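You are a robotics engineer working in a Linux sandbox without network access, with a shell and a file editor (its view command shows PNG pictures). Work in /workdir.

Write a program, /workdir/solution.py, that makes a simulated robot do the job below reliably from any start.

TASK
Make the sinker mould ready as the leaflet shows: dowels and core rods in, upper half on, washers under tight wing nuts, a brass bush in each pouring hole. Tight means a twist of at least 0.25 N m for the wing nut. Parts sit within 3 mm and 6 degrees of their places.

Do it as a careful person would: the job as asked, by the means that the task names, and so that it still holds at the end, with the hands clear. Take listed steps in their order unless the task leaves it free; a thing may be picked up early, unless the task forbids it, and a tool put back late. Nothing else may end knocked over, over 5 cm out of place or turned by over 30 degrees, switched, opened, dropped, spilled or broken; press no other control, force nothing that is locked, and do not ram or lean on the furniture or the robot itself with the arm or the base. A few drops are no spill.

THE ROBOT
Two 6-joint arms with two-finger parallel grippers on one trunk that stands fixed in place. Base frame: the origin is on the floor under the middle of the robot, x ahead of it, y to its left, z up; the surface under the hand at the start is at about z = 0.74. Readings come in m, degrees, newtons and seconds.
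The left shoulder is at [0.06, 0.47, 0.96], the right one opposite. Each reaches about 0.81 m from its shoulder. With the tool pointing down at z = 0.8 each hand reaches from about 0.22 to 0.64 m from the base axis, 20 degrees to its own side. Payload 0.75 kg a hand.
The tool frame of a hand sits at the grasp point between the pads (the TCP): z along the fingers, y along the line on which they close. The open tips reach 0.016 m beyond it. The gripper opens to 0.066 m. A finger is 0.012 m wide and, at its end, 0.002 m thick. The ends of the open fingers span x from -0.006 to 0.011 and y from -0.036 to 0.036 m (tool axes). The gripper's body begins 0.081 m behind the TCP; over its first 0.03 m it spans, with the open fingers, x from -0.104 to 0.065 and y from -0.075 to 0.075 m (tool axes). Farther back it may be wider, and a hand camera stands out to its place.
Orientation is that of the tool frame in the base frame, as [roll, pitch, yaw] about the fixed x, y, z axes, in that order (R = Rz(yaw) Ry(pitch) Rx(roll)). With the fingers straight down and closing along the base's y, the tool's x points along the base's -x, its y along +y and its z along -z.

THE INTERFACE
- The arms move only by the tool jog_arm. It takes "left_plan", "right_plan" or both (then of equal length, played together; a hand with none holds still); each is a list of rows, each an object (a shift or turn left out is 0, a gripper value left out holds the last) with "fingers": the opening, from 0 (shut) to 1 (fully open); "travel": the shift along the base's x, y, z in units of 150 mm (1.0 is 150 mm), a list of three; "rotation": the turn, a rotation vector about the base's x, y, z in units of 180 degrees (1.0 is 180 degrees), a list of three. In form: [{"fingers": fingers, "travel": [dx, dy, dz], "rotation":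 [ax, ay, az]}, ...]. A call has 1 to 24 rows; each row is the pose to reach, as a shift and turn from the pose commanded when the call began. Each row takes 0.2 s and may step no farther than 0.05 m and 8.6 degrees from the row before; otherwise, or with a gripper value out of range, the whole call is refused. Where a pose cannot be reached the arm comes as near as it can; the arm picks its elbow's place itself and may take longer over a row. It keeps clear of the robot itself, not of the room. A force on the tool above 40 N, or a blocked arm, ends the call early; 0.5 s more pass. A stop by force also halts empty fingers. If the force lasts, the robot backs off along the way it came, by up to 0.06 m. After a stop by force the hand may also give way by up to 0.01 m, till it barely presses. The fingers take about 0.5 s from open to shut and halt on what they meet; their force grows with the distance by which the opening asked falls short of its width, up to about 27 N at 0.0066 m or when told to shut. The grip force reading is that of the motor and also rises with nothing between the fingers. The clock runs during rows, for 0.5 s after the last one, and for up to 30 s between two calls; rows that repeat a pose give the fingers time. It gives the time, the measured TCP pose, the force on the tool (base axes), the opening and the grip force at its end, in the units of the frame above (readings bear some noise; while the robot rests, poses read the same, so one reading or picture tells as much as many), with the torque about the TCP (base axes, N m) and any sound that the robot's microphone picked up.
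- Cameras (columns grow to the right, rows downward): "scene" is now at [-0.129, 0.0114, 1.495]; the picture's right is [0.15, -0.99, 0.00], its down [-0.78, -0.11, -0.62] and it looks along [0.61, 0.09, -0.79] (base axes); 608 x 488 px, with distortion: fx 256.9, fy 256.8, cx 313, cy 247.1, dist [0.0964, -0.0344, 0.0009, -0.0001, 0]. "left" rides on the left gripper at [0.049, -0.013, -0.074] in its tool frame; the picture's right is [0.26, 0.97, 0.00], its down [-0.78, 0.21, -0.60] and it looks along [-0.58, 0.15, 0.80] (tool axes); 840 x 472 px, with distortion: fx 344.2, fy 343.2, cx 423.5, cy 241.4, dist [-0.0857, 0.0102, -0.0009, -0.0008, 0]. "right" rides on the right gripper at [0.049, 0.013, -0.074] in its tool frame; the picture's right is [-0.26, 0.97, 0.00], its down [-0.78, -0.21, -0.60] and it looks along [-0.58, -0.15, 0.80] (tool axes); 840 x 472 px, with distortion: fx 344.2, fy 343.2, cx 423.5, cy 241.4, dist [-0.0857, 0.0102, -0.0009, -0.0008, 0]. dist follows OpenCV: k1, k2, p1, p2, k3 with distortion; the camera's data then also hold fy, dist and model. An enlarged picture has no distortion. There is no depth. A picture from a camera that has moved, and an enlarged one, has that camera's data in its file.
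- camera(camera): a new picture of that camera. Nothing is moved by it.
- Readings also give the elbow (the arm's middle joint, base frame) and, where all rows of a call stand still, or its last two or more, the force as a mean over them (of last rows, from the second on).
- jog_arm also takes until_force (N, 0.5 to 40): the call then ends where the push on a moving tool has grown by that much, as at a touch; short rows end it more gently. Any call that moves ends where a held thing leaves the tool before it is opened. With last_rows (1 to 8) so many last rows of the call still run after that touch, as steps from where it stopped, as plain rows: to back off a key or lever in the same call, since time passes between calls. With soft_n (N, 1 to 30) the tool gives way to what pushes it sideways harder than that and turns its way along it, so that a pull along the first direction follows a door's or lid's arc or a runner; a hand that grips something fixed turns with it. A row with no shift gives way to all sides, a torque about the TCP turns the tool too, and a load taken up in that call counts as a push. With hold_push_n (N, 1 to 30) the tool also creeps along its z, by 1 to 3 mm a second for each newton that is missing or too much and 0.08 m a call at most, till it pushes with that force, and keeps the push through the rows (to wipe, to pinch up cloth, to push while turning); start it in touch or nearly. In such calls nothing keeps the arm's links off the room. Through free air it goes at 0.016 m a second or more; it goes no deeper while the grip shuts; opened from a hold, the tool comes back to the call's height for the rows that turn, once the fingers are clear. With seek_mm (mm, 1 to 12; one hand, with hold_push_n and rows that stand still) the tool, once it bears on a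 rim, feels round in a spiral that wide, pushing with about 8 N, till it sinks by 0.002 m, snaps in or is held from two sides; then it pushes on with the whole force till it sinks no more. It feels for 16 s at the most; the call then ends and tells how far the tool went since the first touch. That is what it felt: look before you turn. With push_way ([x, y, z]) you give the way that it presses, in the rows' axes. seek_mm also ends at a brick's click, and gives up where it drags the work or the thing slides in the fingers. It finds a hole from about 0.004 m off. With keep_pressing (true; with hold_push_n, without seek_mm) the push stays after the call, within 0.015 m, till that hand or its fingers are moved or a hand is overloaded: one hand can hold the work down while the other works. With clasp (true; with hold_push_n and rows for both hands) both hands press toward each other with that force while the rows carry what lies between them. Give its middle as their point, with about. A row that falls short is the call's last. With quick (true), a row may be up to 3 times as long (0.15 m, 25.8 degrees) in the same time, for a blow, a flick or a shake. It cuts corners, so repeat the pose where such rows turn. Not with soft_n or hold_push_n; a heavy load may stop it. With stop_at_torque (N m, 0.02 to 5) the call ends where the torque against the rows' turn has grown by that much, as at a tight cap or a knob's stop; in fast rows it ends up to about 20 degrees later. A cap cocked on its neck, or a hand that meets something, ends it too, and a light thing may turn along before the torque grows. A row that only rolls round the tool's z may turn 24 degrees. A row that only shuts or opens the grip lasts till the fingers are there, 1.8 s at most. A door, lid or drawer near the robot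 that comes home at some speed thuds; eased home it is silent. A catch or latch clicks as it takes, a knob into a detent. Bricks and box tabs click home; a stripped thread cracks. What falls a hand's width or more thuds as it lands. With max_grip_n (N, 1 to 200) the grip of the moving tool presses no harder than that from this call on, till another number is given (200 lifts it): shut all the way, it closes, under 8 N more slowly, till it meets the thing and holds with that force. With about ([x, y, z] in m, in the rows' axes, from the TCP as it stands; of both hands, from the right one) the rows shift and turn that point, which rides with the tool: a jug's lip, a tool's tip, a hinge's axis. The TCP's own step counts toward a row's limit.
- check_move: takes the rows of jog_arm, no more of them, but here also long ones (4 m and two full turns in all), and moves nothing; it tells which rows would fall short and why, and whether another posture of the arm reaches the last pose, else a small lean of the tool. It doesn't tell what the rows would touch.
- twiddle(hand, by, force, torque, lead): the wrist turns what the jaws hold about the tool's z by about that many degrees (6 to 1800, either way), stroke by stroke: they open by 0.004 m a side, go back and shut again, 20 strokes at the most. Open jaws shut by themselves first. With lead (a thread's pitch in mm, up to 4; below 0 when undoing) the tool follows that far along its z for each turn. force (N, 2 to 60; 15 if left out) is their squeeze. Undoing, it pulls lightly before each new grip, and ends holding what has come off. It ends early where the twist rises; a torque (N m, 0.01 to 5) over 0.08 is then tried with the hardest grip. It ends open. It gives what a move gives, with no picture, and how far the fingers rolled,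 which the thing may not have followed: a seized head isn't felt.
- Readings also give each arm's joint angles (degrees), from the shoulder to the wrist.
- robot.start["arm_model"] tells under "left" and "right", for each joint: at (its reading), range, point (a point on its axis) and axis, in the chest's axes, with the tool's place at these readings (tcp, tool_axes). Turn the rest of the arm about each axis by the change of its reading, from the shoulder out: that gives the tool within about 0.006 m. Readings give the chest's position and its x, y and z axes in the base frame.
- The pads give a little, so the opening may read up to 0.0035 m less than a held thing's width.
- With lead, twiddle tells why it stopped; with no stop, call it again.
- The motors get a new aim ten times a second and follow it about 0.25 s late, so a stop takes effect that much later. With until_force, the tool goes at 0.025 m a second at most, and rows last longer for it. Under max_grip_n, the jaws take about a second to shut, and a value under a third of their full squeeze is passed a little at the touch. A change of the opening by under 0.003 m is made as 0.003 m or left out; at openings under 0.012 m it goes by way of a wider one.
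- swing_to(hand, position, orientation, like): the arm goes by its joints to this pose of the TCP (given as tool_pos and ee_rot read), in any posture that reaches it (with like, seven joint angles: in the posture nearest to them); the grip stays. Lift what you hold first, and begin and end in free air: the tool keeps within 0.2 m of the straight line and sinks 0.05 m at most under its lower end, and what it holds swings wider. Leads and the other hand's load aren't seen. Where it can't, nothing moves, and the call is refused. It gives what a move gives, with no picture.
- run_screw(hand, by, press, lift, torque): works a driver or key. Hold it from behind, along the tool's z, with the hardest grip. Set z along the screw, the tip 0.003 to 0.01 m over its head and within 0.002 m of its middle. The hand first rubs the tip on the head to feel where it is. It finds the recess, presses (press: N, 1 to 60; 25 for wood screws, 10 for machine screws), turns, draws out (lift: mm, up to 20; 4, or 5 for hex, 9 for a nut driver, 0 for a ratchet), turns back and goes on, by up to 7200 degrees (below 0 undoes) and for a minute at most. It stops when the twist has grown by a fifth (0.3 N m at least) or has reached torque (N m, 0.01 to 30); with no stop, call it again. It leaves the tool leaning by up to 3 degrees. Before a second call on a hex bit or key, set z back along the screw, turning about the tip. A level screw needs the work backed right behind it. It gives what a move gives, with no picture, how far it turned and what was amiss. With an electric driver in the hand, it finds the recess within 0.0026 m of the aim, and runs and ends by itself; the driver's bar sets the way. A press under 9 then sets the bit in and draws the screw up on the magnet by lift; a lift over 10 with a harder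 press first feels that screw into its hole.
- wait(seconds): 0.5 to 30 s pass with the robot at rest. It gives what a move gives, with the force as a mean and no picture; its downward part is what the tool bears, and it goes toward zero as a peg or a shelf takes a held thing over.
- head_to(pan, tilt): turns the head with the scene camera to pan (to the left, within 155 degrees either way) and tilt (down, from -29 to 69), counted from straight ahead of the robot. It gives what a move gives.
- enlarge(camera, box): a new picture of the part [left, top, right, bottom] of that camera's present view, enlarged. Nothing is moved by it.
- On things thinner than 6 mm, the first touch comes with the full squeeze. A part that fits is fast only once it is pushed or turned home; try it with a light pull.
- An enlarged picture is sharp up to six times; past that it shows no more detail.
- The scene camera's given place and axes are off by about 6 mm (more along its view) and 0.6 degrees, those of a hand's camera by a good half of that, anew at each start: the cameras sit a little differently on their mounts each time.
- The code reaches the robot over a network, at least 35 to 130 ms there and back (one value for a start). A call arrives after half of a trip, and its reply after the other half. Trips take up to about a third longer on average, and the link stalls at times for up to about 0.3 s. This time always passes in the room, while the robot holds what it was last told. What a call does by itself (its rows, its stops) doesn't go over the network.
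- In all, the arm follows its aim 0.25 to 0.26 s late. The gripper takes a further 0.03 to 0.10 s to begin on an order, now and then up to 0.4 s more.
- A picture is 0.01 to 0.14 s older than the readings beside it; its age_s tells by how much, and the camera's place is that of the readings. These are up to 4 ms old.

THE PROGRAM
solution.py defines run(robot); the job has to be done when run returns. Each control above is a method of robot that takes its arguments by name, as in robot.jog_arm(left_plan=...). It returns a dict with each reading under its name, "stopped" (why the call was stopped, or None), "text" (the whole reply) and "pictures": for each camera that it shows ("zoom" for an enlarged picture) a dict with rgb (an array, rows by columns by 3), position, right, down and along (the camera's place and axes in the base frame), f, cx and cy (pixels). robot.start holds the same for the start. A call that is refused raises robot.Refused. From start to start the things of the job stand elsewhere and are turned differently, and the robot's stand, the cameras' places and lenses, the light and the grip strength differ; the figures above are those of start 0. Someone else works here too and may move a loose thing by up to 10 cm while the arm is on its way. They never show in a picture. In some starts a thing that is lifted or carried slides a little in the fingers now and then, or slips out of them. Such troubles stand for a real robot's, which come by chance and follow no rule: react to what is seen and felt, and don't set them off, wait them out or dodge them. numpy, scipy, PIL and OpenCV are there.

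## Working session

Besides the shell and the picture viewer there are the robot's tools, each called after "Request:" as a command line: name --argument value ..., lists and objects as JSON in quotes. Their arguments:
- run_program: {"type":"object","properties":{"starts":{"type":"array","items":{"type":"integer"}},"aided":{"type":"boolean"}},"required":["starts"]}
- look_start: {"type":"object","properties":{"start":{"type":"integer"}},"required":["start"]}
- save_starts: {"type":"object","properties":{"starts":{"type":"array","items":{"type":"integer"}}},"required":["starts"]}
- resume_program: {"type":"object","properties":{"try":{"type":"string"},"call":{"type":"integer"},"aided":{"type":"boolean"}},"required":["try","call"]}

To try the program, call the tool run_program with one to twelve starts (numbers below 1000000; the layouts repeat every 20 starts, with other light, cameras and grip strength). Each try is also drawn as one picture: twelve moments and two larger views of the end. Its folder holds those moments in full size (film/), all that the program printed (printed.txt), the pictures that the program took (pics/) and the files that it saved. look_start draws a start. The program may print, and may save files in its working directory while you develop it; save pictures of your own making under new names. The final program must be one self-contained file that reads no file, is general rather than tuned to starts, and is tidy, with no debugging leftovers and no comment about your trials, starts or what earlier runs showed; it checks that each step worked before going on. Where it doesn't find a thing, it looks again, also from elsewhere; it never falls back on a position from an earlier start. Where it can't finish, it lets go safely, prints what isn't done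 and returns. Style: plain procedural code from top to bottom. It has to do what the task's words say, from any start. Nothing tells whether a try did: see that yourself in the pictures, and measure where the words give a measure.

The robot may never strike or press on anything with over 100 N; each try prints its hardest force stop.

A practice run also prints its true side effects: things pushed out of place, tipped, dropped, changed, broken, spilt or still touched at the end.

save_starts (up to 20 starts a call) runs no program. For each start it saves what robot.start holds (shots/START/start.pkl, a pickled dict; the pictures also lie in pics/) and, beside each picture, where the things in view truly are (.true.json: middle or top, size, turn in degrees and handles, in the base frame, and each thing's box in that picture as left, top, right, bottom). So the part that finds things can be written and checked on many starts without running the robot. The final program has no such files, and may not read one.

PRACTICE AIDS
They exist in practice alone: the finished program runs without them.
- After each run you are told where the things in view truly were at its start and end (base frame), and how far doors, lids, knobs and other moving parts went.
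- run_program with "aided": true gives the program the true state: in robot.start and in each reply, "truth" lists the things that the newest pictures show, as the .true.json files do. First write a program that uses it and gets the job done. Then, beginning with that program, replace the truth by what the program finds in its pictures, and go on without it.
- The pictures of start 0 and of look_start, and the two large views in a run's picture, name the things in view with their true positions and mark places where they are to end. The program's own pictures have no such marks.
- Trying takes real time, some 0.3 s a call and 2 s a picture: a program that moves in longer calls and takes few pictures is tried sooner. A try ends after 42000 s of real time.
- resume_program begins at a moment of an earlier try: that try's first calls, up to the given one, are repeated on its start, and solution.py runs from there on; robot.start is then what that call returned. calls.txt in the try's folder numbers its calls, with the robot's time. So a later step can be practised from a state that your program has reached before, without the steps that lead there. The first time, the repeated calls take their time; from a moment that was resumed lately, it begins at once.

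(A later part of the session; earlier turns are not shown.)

```bash
cd /workdir; cat src/p8_handle.py
```

```text
# ---------------------------------------------------------------- picking up and putting down

# How far above its seat a part first meets the mould, and the points of the part that meet it (millimetres).
ENTRY = dict(dowel=15, rod=3.5, upper=28, washer=12, nut=8, bush=7.6)
LEADS = dict(dowel=[(0, 0, -15)], rod=[(0, 0, -10), (0, 0, 37)], upper=[(x, 0, -8) for x in STUD_X],
             washer=[(0, 0, -2)], nut=[(0, 0, -10)], bush=[(0, 0, -11)])
# How far over its seat a part is let go at most, and how far down it is taken if not all the way (millimetres).
RELEASE_HEIGHT = dict(dowel=5, rod=4.5, upper=5, washer=9.5, nut=14, bush=4.5)
DEEP_ENOUGH = dict(rod=1.6, washer=8.5, nut=5)
# How far a part that has been let into its seat may be from it.
SEAT_PLAY = {kind: doubt(np.array([0.4, 1.2 if kind == "rod" else 0.4, 2.5]), 0.5) for kind in PARTS}
# The wrist's strokes on a wing nut: the fingers go some way before they meet the wings.
WING_PLAY = 43 * DEG
STROKE, STROKE_END = np.pi + WING_PLAY, 160 * DEG
ROUND_HUB, CLEAR_OF_WINGS = 22 * MM, 58 * MM
# The torque (N m) to which a nut is tightened; it leaves a margin for the friction in the wrist.
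TIGHT = 0.5
# The force (N) from which on a pull can't be the friction in the arm's joints.
PULL_FELT = 6.5


def opening_for(room, T, width):
    """The widest opening for which the finger tips have room at T."""
    spaces = np.array([tip_room(room.tips, T[None], width, play)[0] for play in PLAYS])
    return width + PLAYS[np.argmax(spaces > min(spaces.max(), 0) - MM)]


def grip_pose(job, move):
    """The tool's pose for a move's grip, with the finger tips just clear of the ground, and the opening to come with."""
    room, T = room_of(job, move.thing), move.thing.T @ move.turn @ move.grip.T
    opening = opening_for(room, T, move.grip.width)
    space = tip_room(room.plain.ravel(), T[None], move.grip.width, opening - move.grip.width)[0]
    return lifted(job, move.hand, T, np.clip(0.7 * MM - space, 0, LEEWAY)), opening


def come_down(job, hand, T, point):
    """Lowers a point of the tool the last centimetre, making up for what the first steps missed."""
    extra = np.zeros(3)
    for height in (11, 7, 3, 0, 0, 0):
        goal = lifted(job, hand, T, height * MM)
        creep(job, hand, pose(extra) @ goal, point)
        off = apply(tool_of(job, hand), point) - apply(goal, point)
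        if not height and off[2] < 0.6 * MM:
            break
        extra -= off * ([0.4, 0.4, 0] if height else [0, 0, 0.8])


def is_gripping(arm):
    return arm.opening > arm.asked + 0.7 * MM


def check_loose(job, hand, thing):
    """Looks at a thing before it is touched; a part that fits poorly where it was is made out anew."""
    view = look(job, hand, thing)
    if not follow_up(job, view, thing, (0.7, 1.5), (3, 6)) and (thing.kind in LARGE or not identify(job, view, thing)):
        thing.sure = False
        raise Trouble(f"the {thing.kind} is not where it was")
    if thing.kind == "nut":
        settle(job, thing)


def find_held(job, hand, view):
    """Tells whether a view shows how the held part sits in the hand."""
    thing = job.arms[hand].held
    if not is_gripping(job.arms[hand]):
        raise Trouble(f"the {thing.kind} has slipped out of the hand")
    return bool(follow_up(job, view, thing, (0.4, 1.5), (2.5, 9)))


def still_serves(job, move):
    """Looks at a part from the hand's present place and tells whether the move to take it still stands."""
    before = grip_pose(job, move)[0]
    check_loose(job, move.hand, move.thing)
    moved = gap(grip_pose(job, move)[0], before)
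    costs = grip_costs(job, room_of(job, move.thing), [move.thing.T], move.turn[None], [move.grip])[0]
    return np.linalg.norm(moved / np.repeat([0.02, 0.4], 3)) < 1 and costs[0, HANDS.index(move.hand), 0] < move.effort + 2


def come_near(job, move):
    """Takes a hand to just over the part of a move; tells whether two looks on the way bear the move out."""
    T, opening = grip_pose(job, move)
    travel(job, move.hand, lifted(job, move.hand, T, 0.05), opening)
    if not still_serves(job, move):
        return False
    glide(job, move.hand, lifted(job, move.hand, grip_pose(job, move)[0], 0.016))
    if still_serves(job, move):
        return True
    lift(job, move.hand, 0.03)
    return False


def pick_up(job, move, route):
    """Takes a part and tells in which hand; the move is chosen anew if a closer look speaks against it."""
    thing = move.thing
    thing.tries += 1
    for _ in range(4):
        if come_near(job, move):
            break
        move = best_move(job, thing, route)
        if move.cost == np.inf:
            raise Trouble(f"no grip for the {thing.kind}")
    else:
        raise Trouble(f"no steady grip for the {thing.kind}")
    hand, arm = move.hand, job.arms[move.hand]
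    T, opening = grip_pose(job, move)
    set_jaws(job, hand, opening)
    come_down(job, hand, T, TIP)
    set_jaws(job, hand, 0)
    thing.sure = thing.surveyed = False
    for board in known(job, *BOARDS):
        if np.linalg.norm((board.T - T)[:2, 3]) < 0.18:
            shake(job, board, 0.3, 0.1)
    if not (is_gripping(arm) and -4.5 * MM < arm.opening - move.grip.width < 3 * MM):
        set_jaws(job, hand, opening)
        raise Trouble(f"the fingers missed the {thing.kind}")
    meant = inverse(move.grip.T)
    held = nudge(meant, gap(inverse(tool_of(job, hand)) @ thing.T @ move.turn, meant) * [1, 0, 1, 0, 1, 0])
    believe(job, thing, held, doubt(0.8, 8 if thing.kind == "nut" else 2.5), hand)
    arm.held, arm.grip, arm.load = thing, move.grip, move.grip.load
    lift(job, hand, 0.045, 7 * MM)
    find_held(job, hand, look(job, hand))
    return hand


def let_go(job, hand):
    """Opens the hand and draws it up; the part has been entered where it should come to rest, and is looked for there."""
    arm = job.arms[hand]
    thing, T = arm.held, tool_of(job, hand)
    arm.held, arm.load = None, 0
    if thing.kind == "upper":
        follow(job, hand, [arm.q])
    set_jaws(job, hand, opening_for(room_of(job, thing), T, arm.grip.width))
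    if is_rolled(T):
        glide(job, hand, pose(T[:3, 2] * [-0.026, -0.026, -0.002]) @ T, 7 * MM)
    lift(job, hand, 0.04, 7 * MM)
    thing.sure = bool(follow_up(job, look(job, hand, thing), thing, (0.3, 1), (3, 10)))


def set_down(job, hand, route, index, turned):
    """Lets a held part go at a place of its route, from which it falls into that place's rest."""
    thing, goal, rest = job.arms[hand].held, route.places[index] @ turned, route.rests[index] @ turned
    travel(job, hand, lifted(job, hand, goal @ inverse(thing.T), 0.04))
    glide(job, hand, lifted(job, hand, goal @ inverse(thing.T), 0.018))
    height = -0.5 * MM if find_held(job, hand, look(job, hand)) else 3 * MM
    come_down(job, hand, raised(goal, height) @ inverse(thing.T), thing.T[:3, 3])
    rest = nudge(rest, np.r_[gap(place_of(job, thing), goal)[:2], 0, 0, 0, 0])
    believe(job, thing, rest, doubt(0.8, 2), sway=np.diag([1, 1, 0, 0, 0, 1]) @ tool_sway(job, hand, rest[:3, 3]))
    let_go(job, hand)


def misfit(job, thing, seat):
    """How far each leading point of a part is from where it belongs."""
    leads = np.array(LEADS[thing.kind]) * MM
    return apply(place_of(job, thing), leads) - apply(job.base.T @ seat, leads)


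def over_seat(job, thing, seat, height):
    """The tool's pose that holds a part some millimetres over a seat; a nut keeps the heading that it has."""
    goal = raised(job.base.T @ seat, height * MM)
    if thing.kind == "nut":
        goal = goal @ spin(2, yaw_of(inverse(goal) @ place_of(job, thing)))
    return goal @ inverse(thing.T)


def hold_over(job, hand, seat, height):
    thing = job.arms[hand].held
    creep(job, hand, over_seat(job, thing, seat, height), apply(thing.T, np.mean(LEADS[thing.kind], 0) * MM))


def check_both(job, hand):
    """Finds the mould and, as it tells, the held part in one picture.

    The upper half hides the mould from the hand's own camera, so there the scene camera helps out.
    """
    thing, view = job.arms[hand].held, look(job, hand, job.base)
    seen = find_held(job, hand, view)
    if thing.kind == "upper":
        view = glance(job, job.base.T[:3, 3] + 0.04 * EZ)
    if not follow_up(job, view, job.base, (0.3, 0.1), (2.5, 1.5)):
        raise Trouble("the mould is not where it was")
    if thing.kind == "upper":
        sight(job, view, thing)
    return seen


def line_up(job, hand, seat, extra):
    """Brings a held part just over where it enters a seat; extra gathers what the aim has to lead by."""
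    thing, seen = job.arms[hand].held, False
    height = ENTRY[thing.kind] + 2.5
    for tries in range(8):
        for more in (6, 3, 0):
            hold_over(job, hand, pose(extra) @ seat, height + more)
        seen = seen or check_both(job, hand)
        if not seen and tries > 1:
            raise Trouble(f"the {thing.kind} is not seen in the hand")
        off = misfit(job, thing, seat) @ job.base.T[:3, :3] - height * MM * EZ
        if seen and np.linalg.norm(off[:, :2], axis=1).max() < (0.4 + 0.07 * tries) * MM:
            break
        extra -= off.mean(0) * (0.6 if tries else 0.3)


def heights_over(job, thing, seat):
    """How many millimetres a held part is over its seat; a rod swivels in the fingers, so only its handle counts."""
    return misfit(job, thing, seat)[:1 if thing.kind == "rod" else None, 2] / MM


def is_in(job, thing, seat):
    """Whether a held part is far enough into a seat to be let go."""
    aside = np.abs(misfit(job, thing, seat)[:, :2]).max()
    return heights_over(job, thing, seat).max() < RELEASE_HEIGHT[thing.kind] and aside < 4 * MM


def lower(job, hand, aim, seat):
    """Lowers a held part step by step until it is in its seat or stays behind."""
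    thing = job.arms[hand].held
    wanted = ENTRY[thing.kind] - 1
    for step in range(10):
        hold_over(job, hand, aim, wanted)
        height = heights_over(job, thing, seat).mean()
        if height < DEEP_ENOUGH.get(thing.kind, 0.8) or height > wanted + 4.5:
            break
        wanted = max(wanted - (3 if step < 2 else 5), min(wanted - 3, -1))


def feel_in(job, hand):
    """Lets a held part that bears on a rim feel round for its hole and sink into it."""
    arm = job.arms[hand]
    note_readings(job, job.robot.jog_arm(**{hand + "_plan": [{}, {}]}, hold_push_n=6, seek_mm=3, push_way=[0, 0, -1]))
    arm.way = np.zeros(6)
    swing(job, hand, aim_for(arm, hand, arm.q, arm.q))
    check_both(job, hand)


def insert(job, hand, seat):
    """Lowers a held part into its seat, with a new aim each time that it does not find its way in."""
    thing, extra = job.arms[hand].held, np.zeros(3)
    entry = ENTRY[thing.kind]
    travel(job, hand, lifted(job, hand, job.base.T @ seat @ inverse(thing.T), (entry + 25) * MM))
    check_both(job, hand)
    glide(job, hand, over_seat(job, thing, seat, entry + 6), 6 * MM)
    for tries in range(6):
        aim = pose(np.r_[job.dice.normal(size=2), 0] * 0.1 * tries * MM) @ seat
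        line_up(job, hand, aim, extra)
        lower(job, hand, pose(extra) @ aim, seat)
        for _ in range(dict(upper=3, dowel=1, bush=1, washer=tries // 2).get(thing.kind, 0)):
            if not is_in(job, thing, seat):
                feel_in(job, hand)
        if is_in(job, thing, seat):
            return
    raise Trouble(f"the {thing.kind} does not go in")


def note_seat(job, thing, seats):
    """Enters a part as seated if it is seen in one of some seats, and tells so."""
    local = inverse(job.base.T) @ thing.T
    leeway = np.array(dict(dowel=(2.5, 2.5, 4), rod=(1.5, 2.5, 4), nut=(2.5, 2.5, 3.5)).get(thing.kind, 2.5)) * MM
    for seat in seats if thing.sure else ():
        askew = np.linalg.norm(gap(local, seat)[3:]) if thing.kind == "upper" else angle_between(local[:3, 2], seat[:3, 2])
        if np.linalg.norm(gap(local, seat)[:3] / leeway) < 1 and askew < (1 if thing.kind == "upper" else 5) * DEG:
            thing.seat = local
            job.base.kind = "mould" if thing.kind == "upper" else job.base.kind
            carry_along(job)
    return thing.seat is not None


def sticks(job, upper):
    """Whether the upper half is over its seat, but higher at one end."""
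    off = misfit(job, upper, SEATS["upper"][0])
    return upper.sure and np.abs(off[:, :2]).max() < 3 * MM and 2.5 * MM < off[:, 2].max() and off[:, 2].min() < 10 * MM


def set_finger(job, thing, point):
    """Sets shut fingers on a point that is given in the axes of a thing, and tells with which hand."""
    hand, T = pose_over(job, apply(thing.T, point), TIP[2], 0)
    if hand is None:
        raise Trouble(f"no finger gets at the {thing.kind}")
    travel(job, hand, lifted(job, hand, T, 0.04), FULL_OPENING)
    if not follow_up(job, look(job, hand, thing), thing, (0.7, 1.5), (3, 3)):
        thing.sure = False
        raise Trouble(f"the {thing.kind} is not where it was")
    set_jaws(job, hand, 0)
    T = pose(apply(thing.T, point), T[:3, :3]) @ pose(-TIP)
    glide(job, hand, lifted(job, hand, T, 0.016))
    come_down(job, hand, T, TIP)
    thing.sure = thing.surveyed = False
    return hand


def press_down(job, upper):
    """Presses on the higher end of the upper half, and looks at it again."""
    hand = set_finger(job, upper, np.array([np.sign(upper.T[2, 0]) * 84, -6, 8]) * MM)
    arm = job.arms[hand]
    push = yielding(hand, arm.q, 0, -12 * EZ) - yielding(hand, arm.q, 0)
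    path = [arm.q] * 3 + line_to(job, hand, raised(tool_of(job, hand), -3 * MM), 4 * MM)
    aims = [aim_for(arm, hand, q, last) + min(1, i / 3) * push for i, (q, last) in enumerate(zip(path[1:], path), 1)]
    send(job, hand, aims + aims[-1:] * 2)
    lift(job, hand, 0.045)
    set_jaws(job, hand, FULL_OPENING)
    upper.sure = bool(follow_up(job, look(job, hand, upper), upper, (0.3, 0.5), (3, 3)))


def push_aside(job, thing):
    """Pushes a part along the ground to where there is more room."""
    thing.tries += 1
    start, end = best_push(job, thing)
    hand = set_finger(job, thing, apply(inverse(thing.T), start))
    glide(job, hand, pose(end - start) @ tool_of(job, hand), 5 * MM)
    thing.T = pose((end - thing.T[:3, 3]) * [1, 1, 0]) @ thing.T
    glide(job, hand, pose(4 * MM * unit(start - end)) @ tool_of(job, hand))
    lift(job, hand, 0.045)


# ---------------------------------------------------------------- the wing nuts

def find_on_stud(job, view, nut, seat, vague):
    """Tells whether a view shows a nut on a stud, about as it is believed to be or else turned any way."""
    def try_at(yaw, play, least):
        spread = doubt(np.array([0.2, 0.2, play]), np.array([0.3, 0.3, 9]))
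        believe_on_base(job, nut, seat @ pose(np.clip(local[2, 3], 0, 8 * MM) * EZ) @ spin(2, yaw), spread)
        return sight(job, view, nut, least=least) or Record(support=0, good=False)

    local = inverse(job.base.T @ seat) @ nut.T
    if not vague and try_at(yaw_of(local), 0.6, 0.6).good:
        return True
    return try_at(max(np.arange(0, 180, 18) * DEG, key=lambda yaw: try_at(yaw, 3, 1).support), 3, None).good


def is_on_stud(job, view, nut):
    """Tells whether a nut that is believed to lie near a stud is on it, and enters it so."""
    before = nut.T
    for seat in free_seats(job, "nut") if job.base.kind == "mould" else ():
        if np.linalg.norm((job.base.T @ seat - before)[:2, 3]) < 0.03:
            nut.T = raised(job.base.T @ seat, 5 * MM)
            if find_on_stud(job, view, nut, seat, vague=True):
                nut.stud = seat
                return True
            believe(job, nut, before, doubt(5, 5))
    return False


def on_stud(job, hand, nut, vague=False):
    """Looks at a nut on its stud and gives its height over the seat."""
    view = look(job, hand, job.base)
    if not follow_up(job, view, job.base, (0.2, 0.1), (2.5, 1.5)):
        raise Trouble("the mould is not where it was")
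    if not find_on_stud(job, view, nut, nut.stud, vague):
        nut.stud = None
        lose(job, nut)
        raise Trouble("the nut is not on its stud")
    return nut.T[2, 3] - (job.base.T @ nut.stud)[2, 3]


def over_stud(job, nut, height):
    """The tool's pose on the stud's axis and square to the wings, with the tips at a height over the nut's seat."""
    return job.base.T @ nut.stud @ spin(2, yaw_of(inverse(job.base.T) @ nut.T)) @ pose(height * EZ) @ DOWN @ pose(-TIP * EZ)


def wound_back(job, hand, T):
    """T turned by half turns so that the wrist has a whole stroke ahead of it."""
    roll, first = readings_for(job, hand, T)[0][5], STROKE_END - STROKE - 20 * DEG
    return T @ spin(2, (roll - first) % np.pi + first - roll)


def straddle(job, hand, nut):
    """Sets the open hand round the nut, ready for a stroke."""
    arm = job.arms[hand]
    for _ in range(4):
        T = wound_back(job, hand, over_stud(job, nut, -4 * MM))
        roll = readings_for(job, hand, T)[0][5]
        if abs(roll - arm.q[5]) > 15 * DEG:
            swing(job, hand, np.r_[arm.aim[:5], roll])
        off = apply(tool_of(job, hand), TIP * EZ) - apply(T, TIP * EZ)
        if np.linalg.norm(off * [1, 1, 0.5]) < 1.5 * MM:
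            break
        creep(job, hand, T, TIP * EZ)


def twist(job, hand):
    """Rolls the wrist clockwise to the end of its stroke; tells whether it met a resistance before."""
    arm = job.arms[hand]
    for _ in range(6):
        axis, angles = chain(hand, arm.aim)[0][:3, 2], np.arange(8 * DEG, min(STROKE_END + 4 * DEG - arm.aim[5], 3), 8 * DEG)
        if not len(angles):
            break
        rows = [dict(rotation=list(axis * angle / np.pi)) for angle in angles]
        reply = job.robot.jog_arm(**{hand + "_plan": rows}, stop_at_torque=0.3)
        stopped = reply["stopped"] or ""
        if "torque" in stopped or "left the tool" in stopped:
            note_readings(job, reply)
            swing(job, hand, np.r_[arm.aim[:5], arm.q[5]])
            if "torque" in stopped:
                return True
        else:
            take_reply(job, hand, reply)
            arm.aim = arm.aim + angles[-1] * np.eye(6)[5]
    return False


def tighten(job, hand):
    """Presses on the wings until the wrist steadily bears the torque that is wanted; tells whether it came to that."""
    arm, torques = job.arms[hand], [0]
    while len(torques) < 16 and arm.q[5] < JOINT_HIGH[5] - 4 * DEG and min(torques[-2:]) < TIGHT:
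        swing(job, hand, np.r_[arm.aim[:5], arm.q[5] + 4 * DEG])
        torques.append(arm.torque)
    swing(job, hand, np.r_[arm.aim[:5], arm.q[5] - 3 * DEG])
    return min(torques[-2:]) >= TIGHT


def has_caught(job, hand):
    """Tells by a light pull whether the thread holds the nut."""
    T = tool_of(job, hand)
    for height in (3, 6):
        creep(job, hand, raised(T, height * MM))
        if job.arms[hand].force[2] < -PULL_FELT:
            return True
    return False


def start_nut(job, hand, seat):
    """Sets a held nut on its stud, gives it its first turn and lets go."""
    arm = job.arms[hand]
    nut = arm.held
    for _ in range(4):
        roll = readings_for(job, hand, job.base.T @ seat @ inverse(nut.T))[0][5]
        insert(job, hand, seat @ spin(2, roll + STROKE_END))
        twist(job, hand)
        if has_caught(job, hand):
            break
        lift(job, hand, 0.02)
    else:
        raise Trouble("the nut does not catch")
    local = seat @ pose(7 * MM * EZ) @ spin(2, yaw_of(inverse(job.base.T) @ place_of(job, nut)))
    believe_on_base(job, nut, local, doubt(1, 1))
    arm.held, nut.stud = None, seat
    set_jaws(job, hand, CLEAR_OF_WINGS)
    creep(job, hand, tool_of(job, hand))


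def run_down(job, nut):
    """Turns a started nut down by its wings between loose fingers, and tightens it."""
    above = over_stud(job, nut, 0.025)
    hand = min(HANDS, key=lambda hand: strain(job, hand, np.array([wound_back(job, hand, above)]))[0] + job.arms[hand].parked)
    if np.linalg.norm((tool_of(job, hand) - above)[:3, 3]) > 0.04:
        travel(job, hand, wound_back(job, hand, above), CLEAR_OF_WINGS)
    heights = [on_stud(job, hand, nut, vague=True)]
    while len(heights) < 28 and (len(heights) < 9 or heights[-1] < max(heights[-7:]) - MM):
        straddle(job, hand, nut)
        heights.append(on_stud(job, hand, nut))
        straddle(job, hand, nut)
        set_jaws(job, hand, ROUND_HUB)
        tight = twist(job, hand) and tighten(job, hand)
        nut.T = pose(nut.T[:3, 3]) @ spin(2, yaw_of(tool_of(job, hand)) + WING_PLAY)
        set_jaws(job, hand, CLEAR_OF_WINGS)
        if tight:
            lift(job, hand, 0.03)
            on_stud(job, hand, nut)
            nut.sure = True
            if note_seat(job, nut, [nut.stud]):
                return
            break
    raise Trouble("the nut does not go down")


# ---------------------------------------------------------------- drawing the base

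HARDEST_PULL = 28


def compliance(hand, q):
    T, points, axes = chain(hand, q)
    J = np.cross(axes, T[:3, 3] - points).T
    return J / STIFFNESS @ J.T


def draw_along(job, stroke, goal):
    """Eases the weight of the gripped base and leads the finger tips to a goal, pulling as hard as it takes."""
    hand, arm = stroke.hand, job.arms[stroke.hand]
    first, in_vain = tool_of(job, hand), 0
    pull, easing = 4 * unit(goal - apply(first, TIP)[:2]), -3 if abs(first[2, 1]) > 0.1 else 3
    for _ in range(len(stroke.states) + 8):
        T = tool_of(job, hand)
        step = goal - apply(T, TIP)[:2]
        if np.linalg.norm(step) < 6 * MM or arm.opening < 0.045 or in_vain > 2:
            break
        step *= min(1, 0.012 / np.linalg.norm(step))
        wanted = pose(np.r_[apply(T, TIP)[:2] + step, apply(first, TIP)[2]]) @ spin(2, yaw_of(T @ inverse(first)))
        q = solve(job, hand, wanted @ pose(R=first[:3, :3]) @ pose(-TIP))
        aim = q + yielding(hand, q, 0, np.r_[pull, easing]) + np.sign(q - arm.q) * FRICTION_LAG * [1, 1, 1, 0, 0, 0]
        send(job, hand, [(aim + arm.aim) / 2, aim, aim])
        moved = (apply(tool_of(job, hand), TIP) - apply(T, TIP))[:2]
        pull = pull + 0.8 * np.linalg.solve(compliance(hand, q)[:2, :2], step - moved)
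        in_vain += np.linalg.norm(pull) > HARDEST_PULL and np.linalg.norm(moved) < 2 * MM
        pull *= min(1, HARDEST_PULL / np.linalg.norm(pull))


def drag(job, stroke):
    """Takes the base by one end, draws it along a stroke and finds it again; a stroke that fails is not tried again."""
    hand, arm, base = stroke.hand, job.arms[stroke.hand], job.base
    travel(job, hand, lifted(job, hand, base.T @ stroke.grip, 0.06), FULL_OPENING)
    check_loose(job, hand, base)
    glide(job, hand, lifted(job, hand, base.T @ stroke.grip, 0.025))
    glide(job, hand, base.T @ stroke.grip, 6 * MM)
    set_jaws(job, hand, 0)
    held, before = inverse(tool_of(job, hand)) @ base.T, state_of(base.T)
    start, goal = (on_base(state, stroke.end * DRAG_X, BLOCK_Y * MM) for state in (before, stroke.states[-1]))
    try:
        draw_along(job, stroke, goal)
    except Trouble as trouble:
        print(trouble)
    for _ in range(2):
        send(job, hand, [arm.q + yielding(hand, arm.q, 0)] * 2)
    believe(job, base, base_poses(state_of(tool_of(job, hand) @ held)), doubt(0.01, 0.01))
    for board in known(job, *BOARDS):
        shake(job, board, 1, 0.3)
    set_jaws(job, hand, FULL_OPENING)
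    lift(job, hand, 0.07)
    if not follow_up(job, look(job, hand, base), base, (7, 3.5), (14, 7)):
        raise Trouble("the base is not where it was drawn")
    if np.linalg.norm(on_base(state_of(base.T), stroke.end * DRAG_X, BLOCK_Y * MM) - start) < 0.3 * np.linalg.norm(goal - start):
        job.vain.append((before, stroke.end, unit(goal - start)))
```

```bash
cd /workdir; cat src/p9_job.py
```

```text
# ---------------------------------------------------------------- knowing where everything is

GOOD_AGREEMENT = 0.75


def new_job(robot):
    job = Record(robot=robot, arms={}, things=[], front=0.22, clutter=np.full(MAP_SIZE, TABLE, np.float32),
                 dice=np.random.default_rng(0), strokes=0, vain=[], drawn_to=np.zeros(3))
    for kind in FITTINGS[:3] + tuple(kind for kind, count in PARTS.items() for _ in range(count)):
        first = FIRST_THING + 6 * len(job.things)
        job.things.append(Record(kind=kind, slot=slice(first, first + 6), T=None, hand=None, seat=None, stud=None, tries=0))
    job.base = job.things[0]
    for hand in HANDS:
        read = read_pose(robot.start, hand)
        job.arms[hand] = Record(read=read, mount=inverse(read) @ camera_pose(robot.start["pictures"][hand]),
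                                aim=joints_for(hand, read)[0], held=None, load=0, asked=FULL_OPENING, astray=True, parked=False)
    forget(job)
    note_readings(job, robot.start)
    return job


def forget(job):
    """Goes back to what is known without any picture, but for the rough places of the large things."""
    job.error, job.P = np.zeros(FIRST_THING), np.zeros((job.things[-1].slot.stop,) * 2)
    job.green, job.hints, job.mistakes, job.calibrated = {}, [], [], False
    job.P[SCENE, SCENE] = doubt(6, 0.55)
    for hand in HANDS:
        job.P[ZEROS[hand], ZEROS[hand]] = np.diag(np.array([0.8, 0.4, 0.4, 2.6, 2.6, 2.6]) * DEG) ** 2
        job.P[STAND[hand], STAND[hand]] = doubt(np.array([9, 3, 2]), np.array([0.3, 0.4, 0.05]))
        job.P[LOCAL[hand], LOCAL[hand]] = LOCAL_DOUBT
        job.P[MOUNT[hand], MOUNT[hand]] = doubt(np.array([3, 3.2, 4.5]), 0.3)
    for thing in job.things:
        thing.sure = thing.surveyed = False
        if thing.T is not None and thing.kind in LARGE:
            shake(job, thing, 5, 1)
        else:
            thing.T = None
    carry_along(job)


def survey(job):
    """With the hands out of the way, checks each thing's place in the scene camera's view and looks for the missing."""
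    for hand in HANDS:
        park(job, hand)
    job.scene = None
    view = job.scene = scene_view(job)
    for thing in known(job, *LARGE):
        if not follow_up(job, view, thing, (1, 0.4), (5, 2.5)):
            lose(job, thing)
    for thing in loose(job):
        found = thing.stud is None and sight(job, view, thing)
        if found and not found.good:
            lose(job, thing)
    job.front = front_edge(job, view)
    discover(job, view)
    chart_clutter(job, view)
    for thing in known(job):
        thing.surveyed = True


def study_fingers(job, views):
    """Learns where a hand's camera sits from its dark fingers, which stand out best in the brightest of its views."""
    brightest = {name: np.max([getattr(view, name) for view in views], 0) for name in ("smooth", "level")}
    view = Record(**{**vars(views[-1]), **brightest})
    for finger in fingers_of(job, view.camera):
        sight(job, view, finger)


def study_all(job, views):
    """Learns from a hand's first views, trying other orders of them if they don't come to agree."""
    def memory():
        return job.error.copy(), job.P.copy(), [thing.T for thing in job.things]

    def recall(error, P, places):
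        job.error, job.P = error.copy(), P.copy()
        for thing, T in zip(job.things, places):
            thing.T = T

    before, outcomes = memory(), []
    order = sorted(views, key=lambda view: -sum(weight ** 0.5 for _, weight in large_in(job, view)))
    for first in range(len(views)):
        recall(*before)
        fits = [found for view in order[first:] + order[:first] for found in study(job, view, rough=True)]
        large_in(job, views[-1])
        outcomes.append((sum(found.weight * found.support for found in fits) / sum([found.weight for found in fits], 1), memory()))
        if outcomes[-1][0] > GOOD_AGREEMENT:
            break
    recall(*max(outcomes, key=lambda outcome: outcome[0])[1])


def calibrate(job):
    """Shows each hand's camera the bench from several sides, which tells how the arm differs from its readings."""
    for hand, side in zip(HANDS, (1, -1)):
        arm, views, mounts = job.arms[hand], [], []
        for x, y, yaw, lean in ((0.36, 0.13, -140, 0), (0.4, 0.1, -70, -20), (0.42, 0.3, -20, -30),
                                (0.42, 0.35, 50, 15), (0.4, 0.2, 100, 0)):
            travel(job, hand, pose([x, side * y, TABLE + 0.16]) @ spin(2, side * yaw * DEG) @ spin(1, lean * DEG) @ DOWN)
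            views.append(hand_view(job, hand))
            mounts.append(gap(inverse(arm.read) @ views[-1].read, arm.mount))
        arm.mount = nudge(arm.mount, np.mean(mounts, 0))
        study_fingers(job, views)
        study_all(job, views)
    job.calibrated = True
    chart_clutter(job, job.scene)


def view_from_above(job, point, distance=0.075, anew=False):
    """Takes a hand over a point and gives its view, if one gets there."""
    hand, T = pose_over(job, point, distance, FULL_OPENING, anew)
    if hand is None:
        return None
    travel(job, hand, T, FULL_OPENING)
    return look(job, hand)


def inspect(job, thing):
    """Takes a close look at a part, from two sides if need be; one that is not there counts as missing."""
    for anew in (False, True):
        view = view_from_above(job, thing.T[:3, 3], anew=anew)
        if view and (follow_up(job, view, thing, (1, 1), (5, 4)) if thing.kind == "upper" else
                     thing.kind == "nut" and is_on_stud(job, view, thing) or identify(job, view, thing)):
            thing.sure = True
            break
    else:
        job.mistakes.append((thing.kind, thing.T[:3, 3]))
        thing.T, thing.surveyed = None, False
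    if view:
        discover(job, view)


def inspect_all(job):
    """Inspects each part that has not had a close look since it moved, and the places where missing ones last were."""
    last = SHOULDER["right"]
    for _ in range(50):
        things = [thing for thing in loose(job) if not thing.sure and thing.stud is None]
        if things:
            thing = min(things, key=lambda thing: np.linalg.norm(thing.T[:3, 3] - last))
            last = thing.T[:3, 3]
            inspect(job, thing)
        elif job.hints:
            kind, T = job.hints.pop()
            T[2, 3] = floor_under(job, lambda _: T[:3, 3]) + 0.01
            taken = any(np.linalg.norm((thing.T - T)[:2, 3]) < 0.01 for thing in loose(job, kind))
            if kind in PARTS and missing(job, kind) and not taken:
                believe(job, missing(job, kind)[0], T, doubt(5, 5))


def search_bench(job, kind):
    """Goes over the bench with the hands' cameras until nothing of a kind is missing."""
    job.mistakes = []
    for x, way in ((job.front + 0.08, 1), (job.front + 0.22, -1)):
        for y in np.arange(-0.52, 0.53, 0.13) * way:
            view = missing(job, kind) and view_from_above(job, np.array([x, y, TABLE + 0.02]), 0.11, anew=True)
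            if view:
                discover(job, view)
                inspect_all(job)


def take_stock(job):
    survey(job)
    if not job.calibrated:
        calibrate(job)
    for thing in job.things[:3]:
        if thing.T is None:
            search_bench(job, thing.kind)
    if job.base.T is None:
        raise Trouble("the mould is not found")
    inspect_all(job)


# ---------------------------------------------------------------- the job

# How often a part is picked up, the base is drawn, and a trouble may follow another with no part seated between them.
MOST_TRIES, MOST_STROKES, MOST_IDLE = 14, 20, 12


def move_part(job, things, seats, barred=0):
    """Takes one of some parts a step toward one of the seats, or to a parking place; tells whether any has a grip."""
    kind = things[0].kind
    route = plan_route(job, kind, [job.base.T @ seat for seat in seats], barred)
    move = min((best_move(job, thing, route) for thing in things), key=lambda move: move.cost - 20 * lies_on_mould(job, move.thing))
    if move.cost == np.inf:
        return False
    thing, hand = move.thing, pick_up(job, move, route)
    index, turned = best_place(job, hand, route)
    if index >= len(seats):
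        set_down(job, hand, route, index, turned)
    elif kind == "nut":
        start_nut(job, hand, seats[index])
    else:
        insert(job, hand, seats[index] @ turned)
        believe_on_base(job, thing, seats[index] @ turned, SEAT_PLAY[kind])
        let_go(job, hand)
        for _ in range(3):
            if kind == "upper" and sticks(job, thing):
                press_down(job, thing)
        if not note_seat(job, thing, seats):
            raise Trouble(f"the {kind} does not sit right")
    return True


def make_room(job, things):
    """Helps with parts that can't be taken to a free seat: frees another seat, or takes a neighbour or a part aside."""
    def distance(other):
        return min(np.linalg.norm((other.T - thing.T)[:2, 3]) for thing in things) - FORMS[other.kind].radius

    kind = things[0].kind
    seats = free_seats(job, kind)
    for other in known(job, kind) if kind in ("dowel", "rod", "bush") else ():
        seat = other.seat
        if seat is not None and other.tries < MOST_TRIES:
            other.seat = None
            route = plan_route(job, kind, [job.base.T @ seat])
            if any(best_move(job, thing, route).cost < np.inf for thing in things) and move_part(job, [other], seats):
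                return
            other.seat = seat
    barred = sum(np.linalg.norm(MAP_POINTS - thing.T[:2, 3], axis=-1) < 0.08 for thing in things).astype(np.float32)
    for other in sorted((other for other in loose(job) if other not in things), key=distance):
        if distance(other) < 0.015 and other.stud is None and move_part(job, [other], [], barred):
            return
    push_aside(job, min(things, key=lambda thing: thing.tries))


def search_seats(job, kind):
    """Looks whether a part that is missing is in a seat after all."""
    for seat in free_seats(job, kind):
        for thing in missing(job, kind)[:1]:
            view = view_from_above(job, (job.base.T @ seat)[:3, 3], anew=True)
            believe_on_base(job, thing, seat, SEAT_PLAY[kind])
            if view and (is_on_stud(job, view, thing) if kind == "nut" else follow_up(job, view, thing, (0.3, 1), (1, 3))):
                thing.sure = True
            else:
                thing.T = None


def search_mould(job, kind):
    """Looks for a missing part all over the mould."""
    for x, y in product((-0.1, -0.035, 0.035, 0.1), (-0.03, 0.025)):
        if not loose(job, kind):
            job.hints.append((kind, job.base.T @ pose([x, y, 0])))
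            inspect_all(job)


def fit_kind(job, kind):
    """Takes all parts of a kind to their seats."""
    while free_seats(job, kind):
        inspect_all(job)
        for search_there in (search_seats, search_mould, search_bench):
            if not loose(job, kind):
                search_there(job, kind)
        if kind != "nut" and any(note_seat(job, thing, free_seats(job, kind)) for thing in loose(job, kind)):
            continue
        things = [thing for thing in loose(job, kind) if thing.tries < MOST_TRIES]
        started = [thing for thing in things if thing.stud is not None]
        if not things:
            raise Trouble(f"no {kind} is to be had")
        if started:
            run_down(job, started[0])
        elif not move_part(job, things, free_seats(job, kind)):
            make_room(job, things)


def bring_mould_near(job):
    """Draws the base to where the hands can work on it, after taking the parts on its way aside."""
    before = job.strokes
    while job.strokes < MOST_STROKES and np.linalg.norm(job.base.T[:3, 3] - job.drawn_to) > 0.02:
        strokes = plan_drags(job)
        if not strokes:
            job.drawn_to = job.base.T[:3, 3]
            break
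        swept = swept_cells(strokes)
        in_way = [thing for thing in loose(job) if swept.ravel()[cells_of(apply(thing.T, FORMS[thing.kind].point))].any()]
        if not any(move_part(job, [thing], [], cv2.dilate(swept, disc(10))) for thing in in_way if not thing.tries):
            job.strokes += 1
            drag(job, strokes[0])
        inspect_all(job)
    if job.strokes > before:
        take_stock(job)


def check_seated(job, kind):
    """Looks whether the seated parts of a kind still sit right; one that does not is loose again."""
    view = None
    for thing in sorted(known(job, kind), key=lambda thing: thing.seat[0, 3]):
        seat = min(SEATS[kind], key=lambda seat: np.linalg.norm(gap(seat, thing.seat)[:3]))
        local = seat @ spin(2, yaw_of(inverse(seat) @ thing.seat))
        for tries in range(view is None, 3):
            view = view_from_above(job, (job.base.T @ seat)[:3, 3], anew=tries > 1) if tries else view
            believe_on_base(job, thing, local, SEAT_PLAY[kind])
            thing.sure = not view or bool(follow_up(job, view, thing, (0.3, 1), (3, 10)))
            if note_seat(job, thing, [seat]):
                break
        else:
            thing.sure = False
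            raise Trouble(f"a {kind} has left its seat")


def free_hand(job, hand):
    """After a trouble, lifts a hand clear and has it set down what it still holds."""
    arm = job.arms[hand]
    if arm.held and not is_gripping(arm):
        lose(job, arm.held)
        arm.held, arm.load = None, 0
    if not arm.held and is_gripping(arm):
        set_jaws(job, hand, arm.opening + 6 * MM)
    arm.astray |= not arm.parked
    regain(job, hand)
    if arm.held:
        find_held(job, hand, look(job, hand))
        try:
            route = plan_route(job, arm.held.kind, [])
            place = best_place(job, hand, route)
        except Trouble:
            route = plan_route(job, arm.held.kind, [], tilts=[pose(R=place_of(job, arm.held)[:3, :3])])
            place = best_place(job, hand, route)
        set_down(job, hand, route, *place)


def do_job(job):
    take_stock(job)
    bring_mould_near(job)
    for kind in PARTS:
        if kind == "upper" and any(not lies_on_mould(job, upper) for upper in loose(job, kind)):
            check_seated(job, "dowel")
            check_seated(job, "rod")
        fit_kind(job, kind)
    check_seated(job, "bush")


def clear_hands(job):
    for _ in range(4):
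        try:
            for hand in HANDS:
                free_hand(job, hand)
            for hand in HANDS:
                park(job, hand)
            return
        except (Trouble, job.robot.Refused) as trouble:
            print(trouble)


def run(robot):
    job = new_job(robot)
    robot.head_to(pan=0, tilt=52)
    most_left, idle = np.inf, 0
    while idle < MOST_IDLE:
        try:
            do_job(job)
            break
        except (Trouble, robot.Refused) as trouble:
            print(trouble)
        left = sum(len(free_seats(job, kind)) for kind in PARTS)
        most_left, idle = min(left, most_left), 0 if left < most_left else idle + 1
        clear_hands(job)
        if idle % 4 == 3 and not any(arm.held for arm in job.arms.values()):
            forget(job)
    clear_hands(job)
    undone = [f"{len(free_seats(job, kind))} {kind}" for kind in PARTS if free_seats(job, kind)]
    print("Not in place: " + ", ".join(undone) if undone else "The mould is ready.")
```

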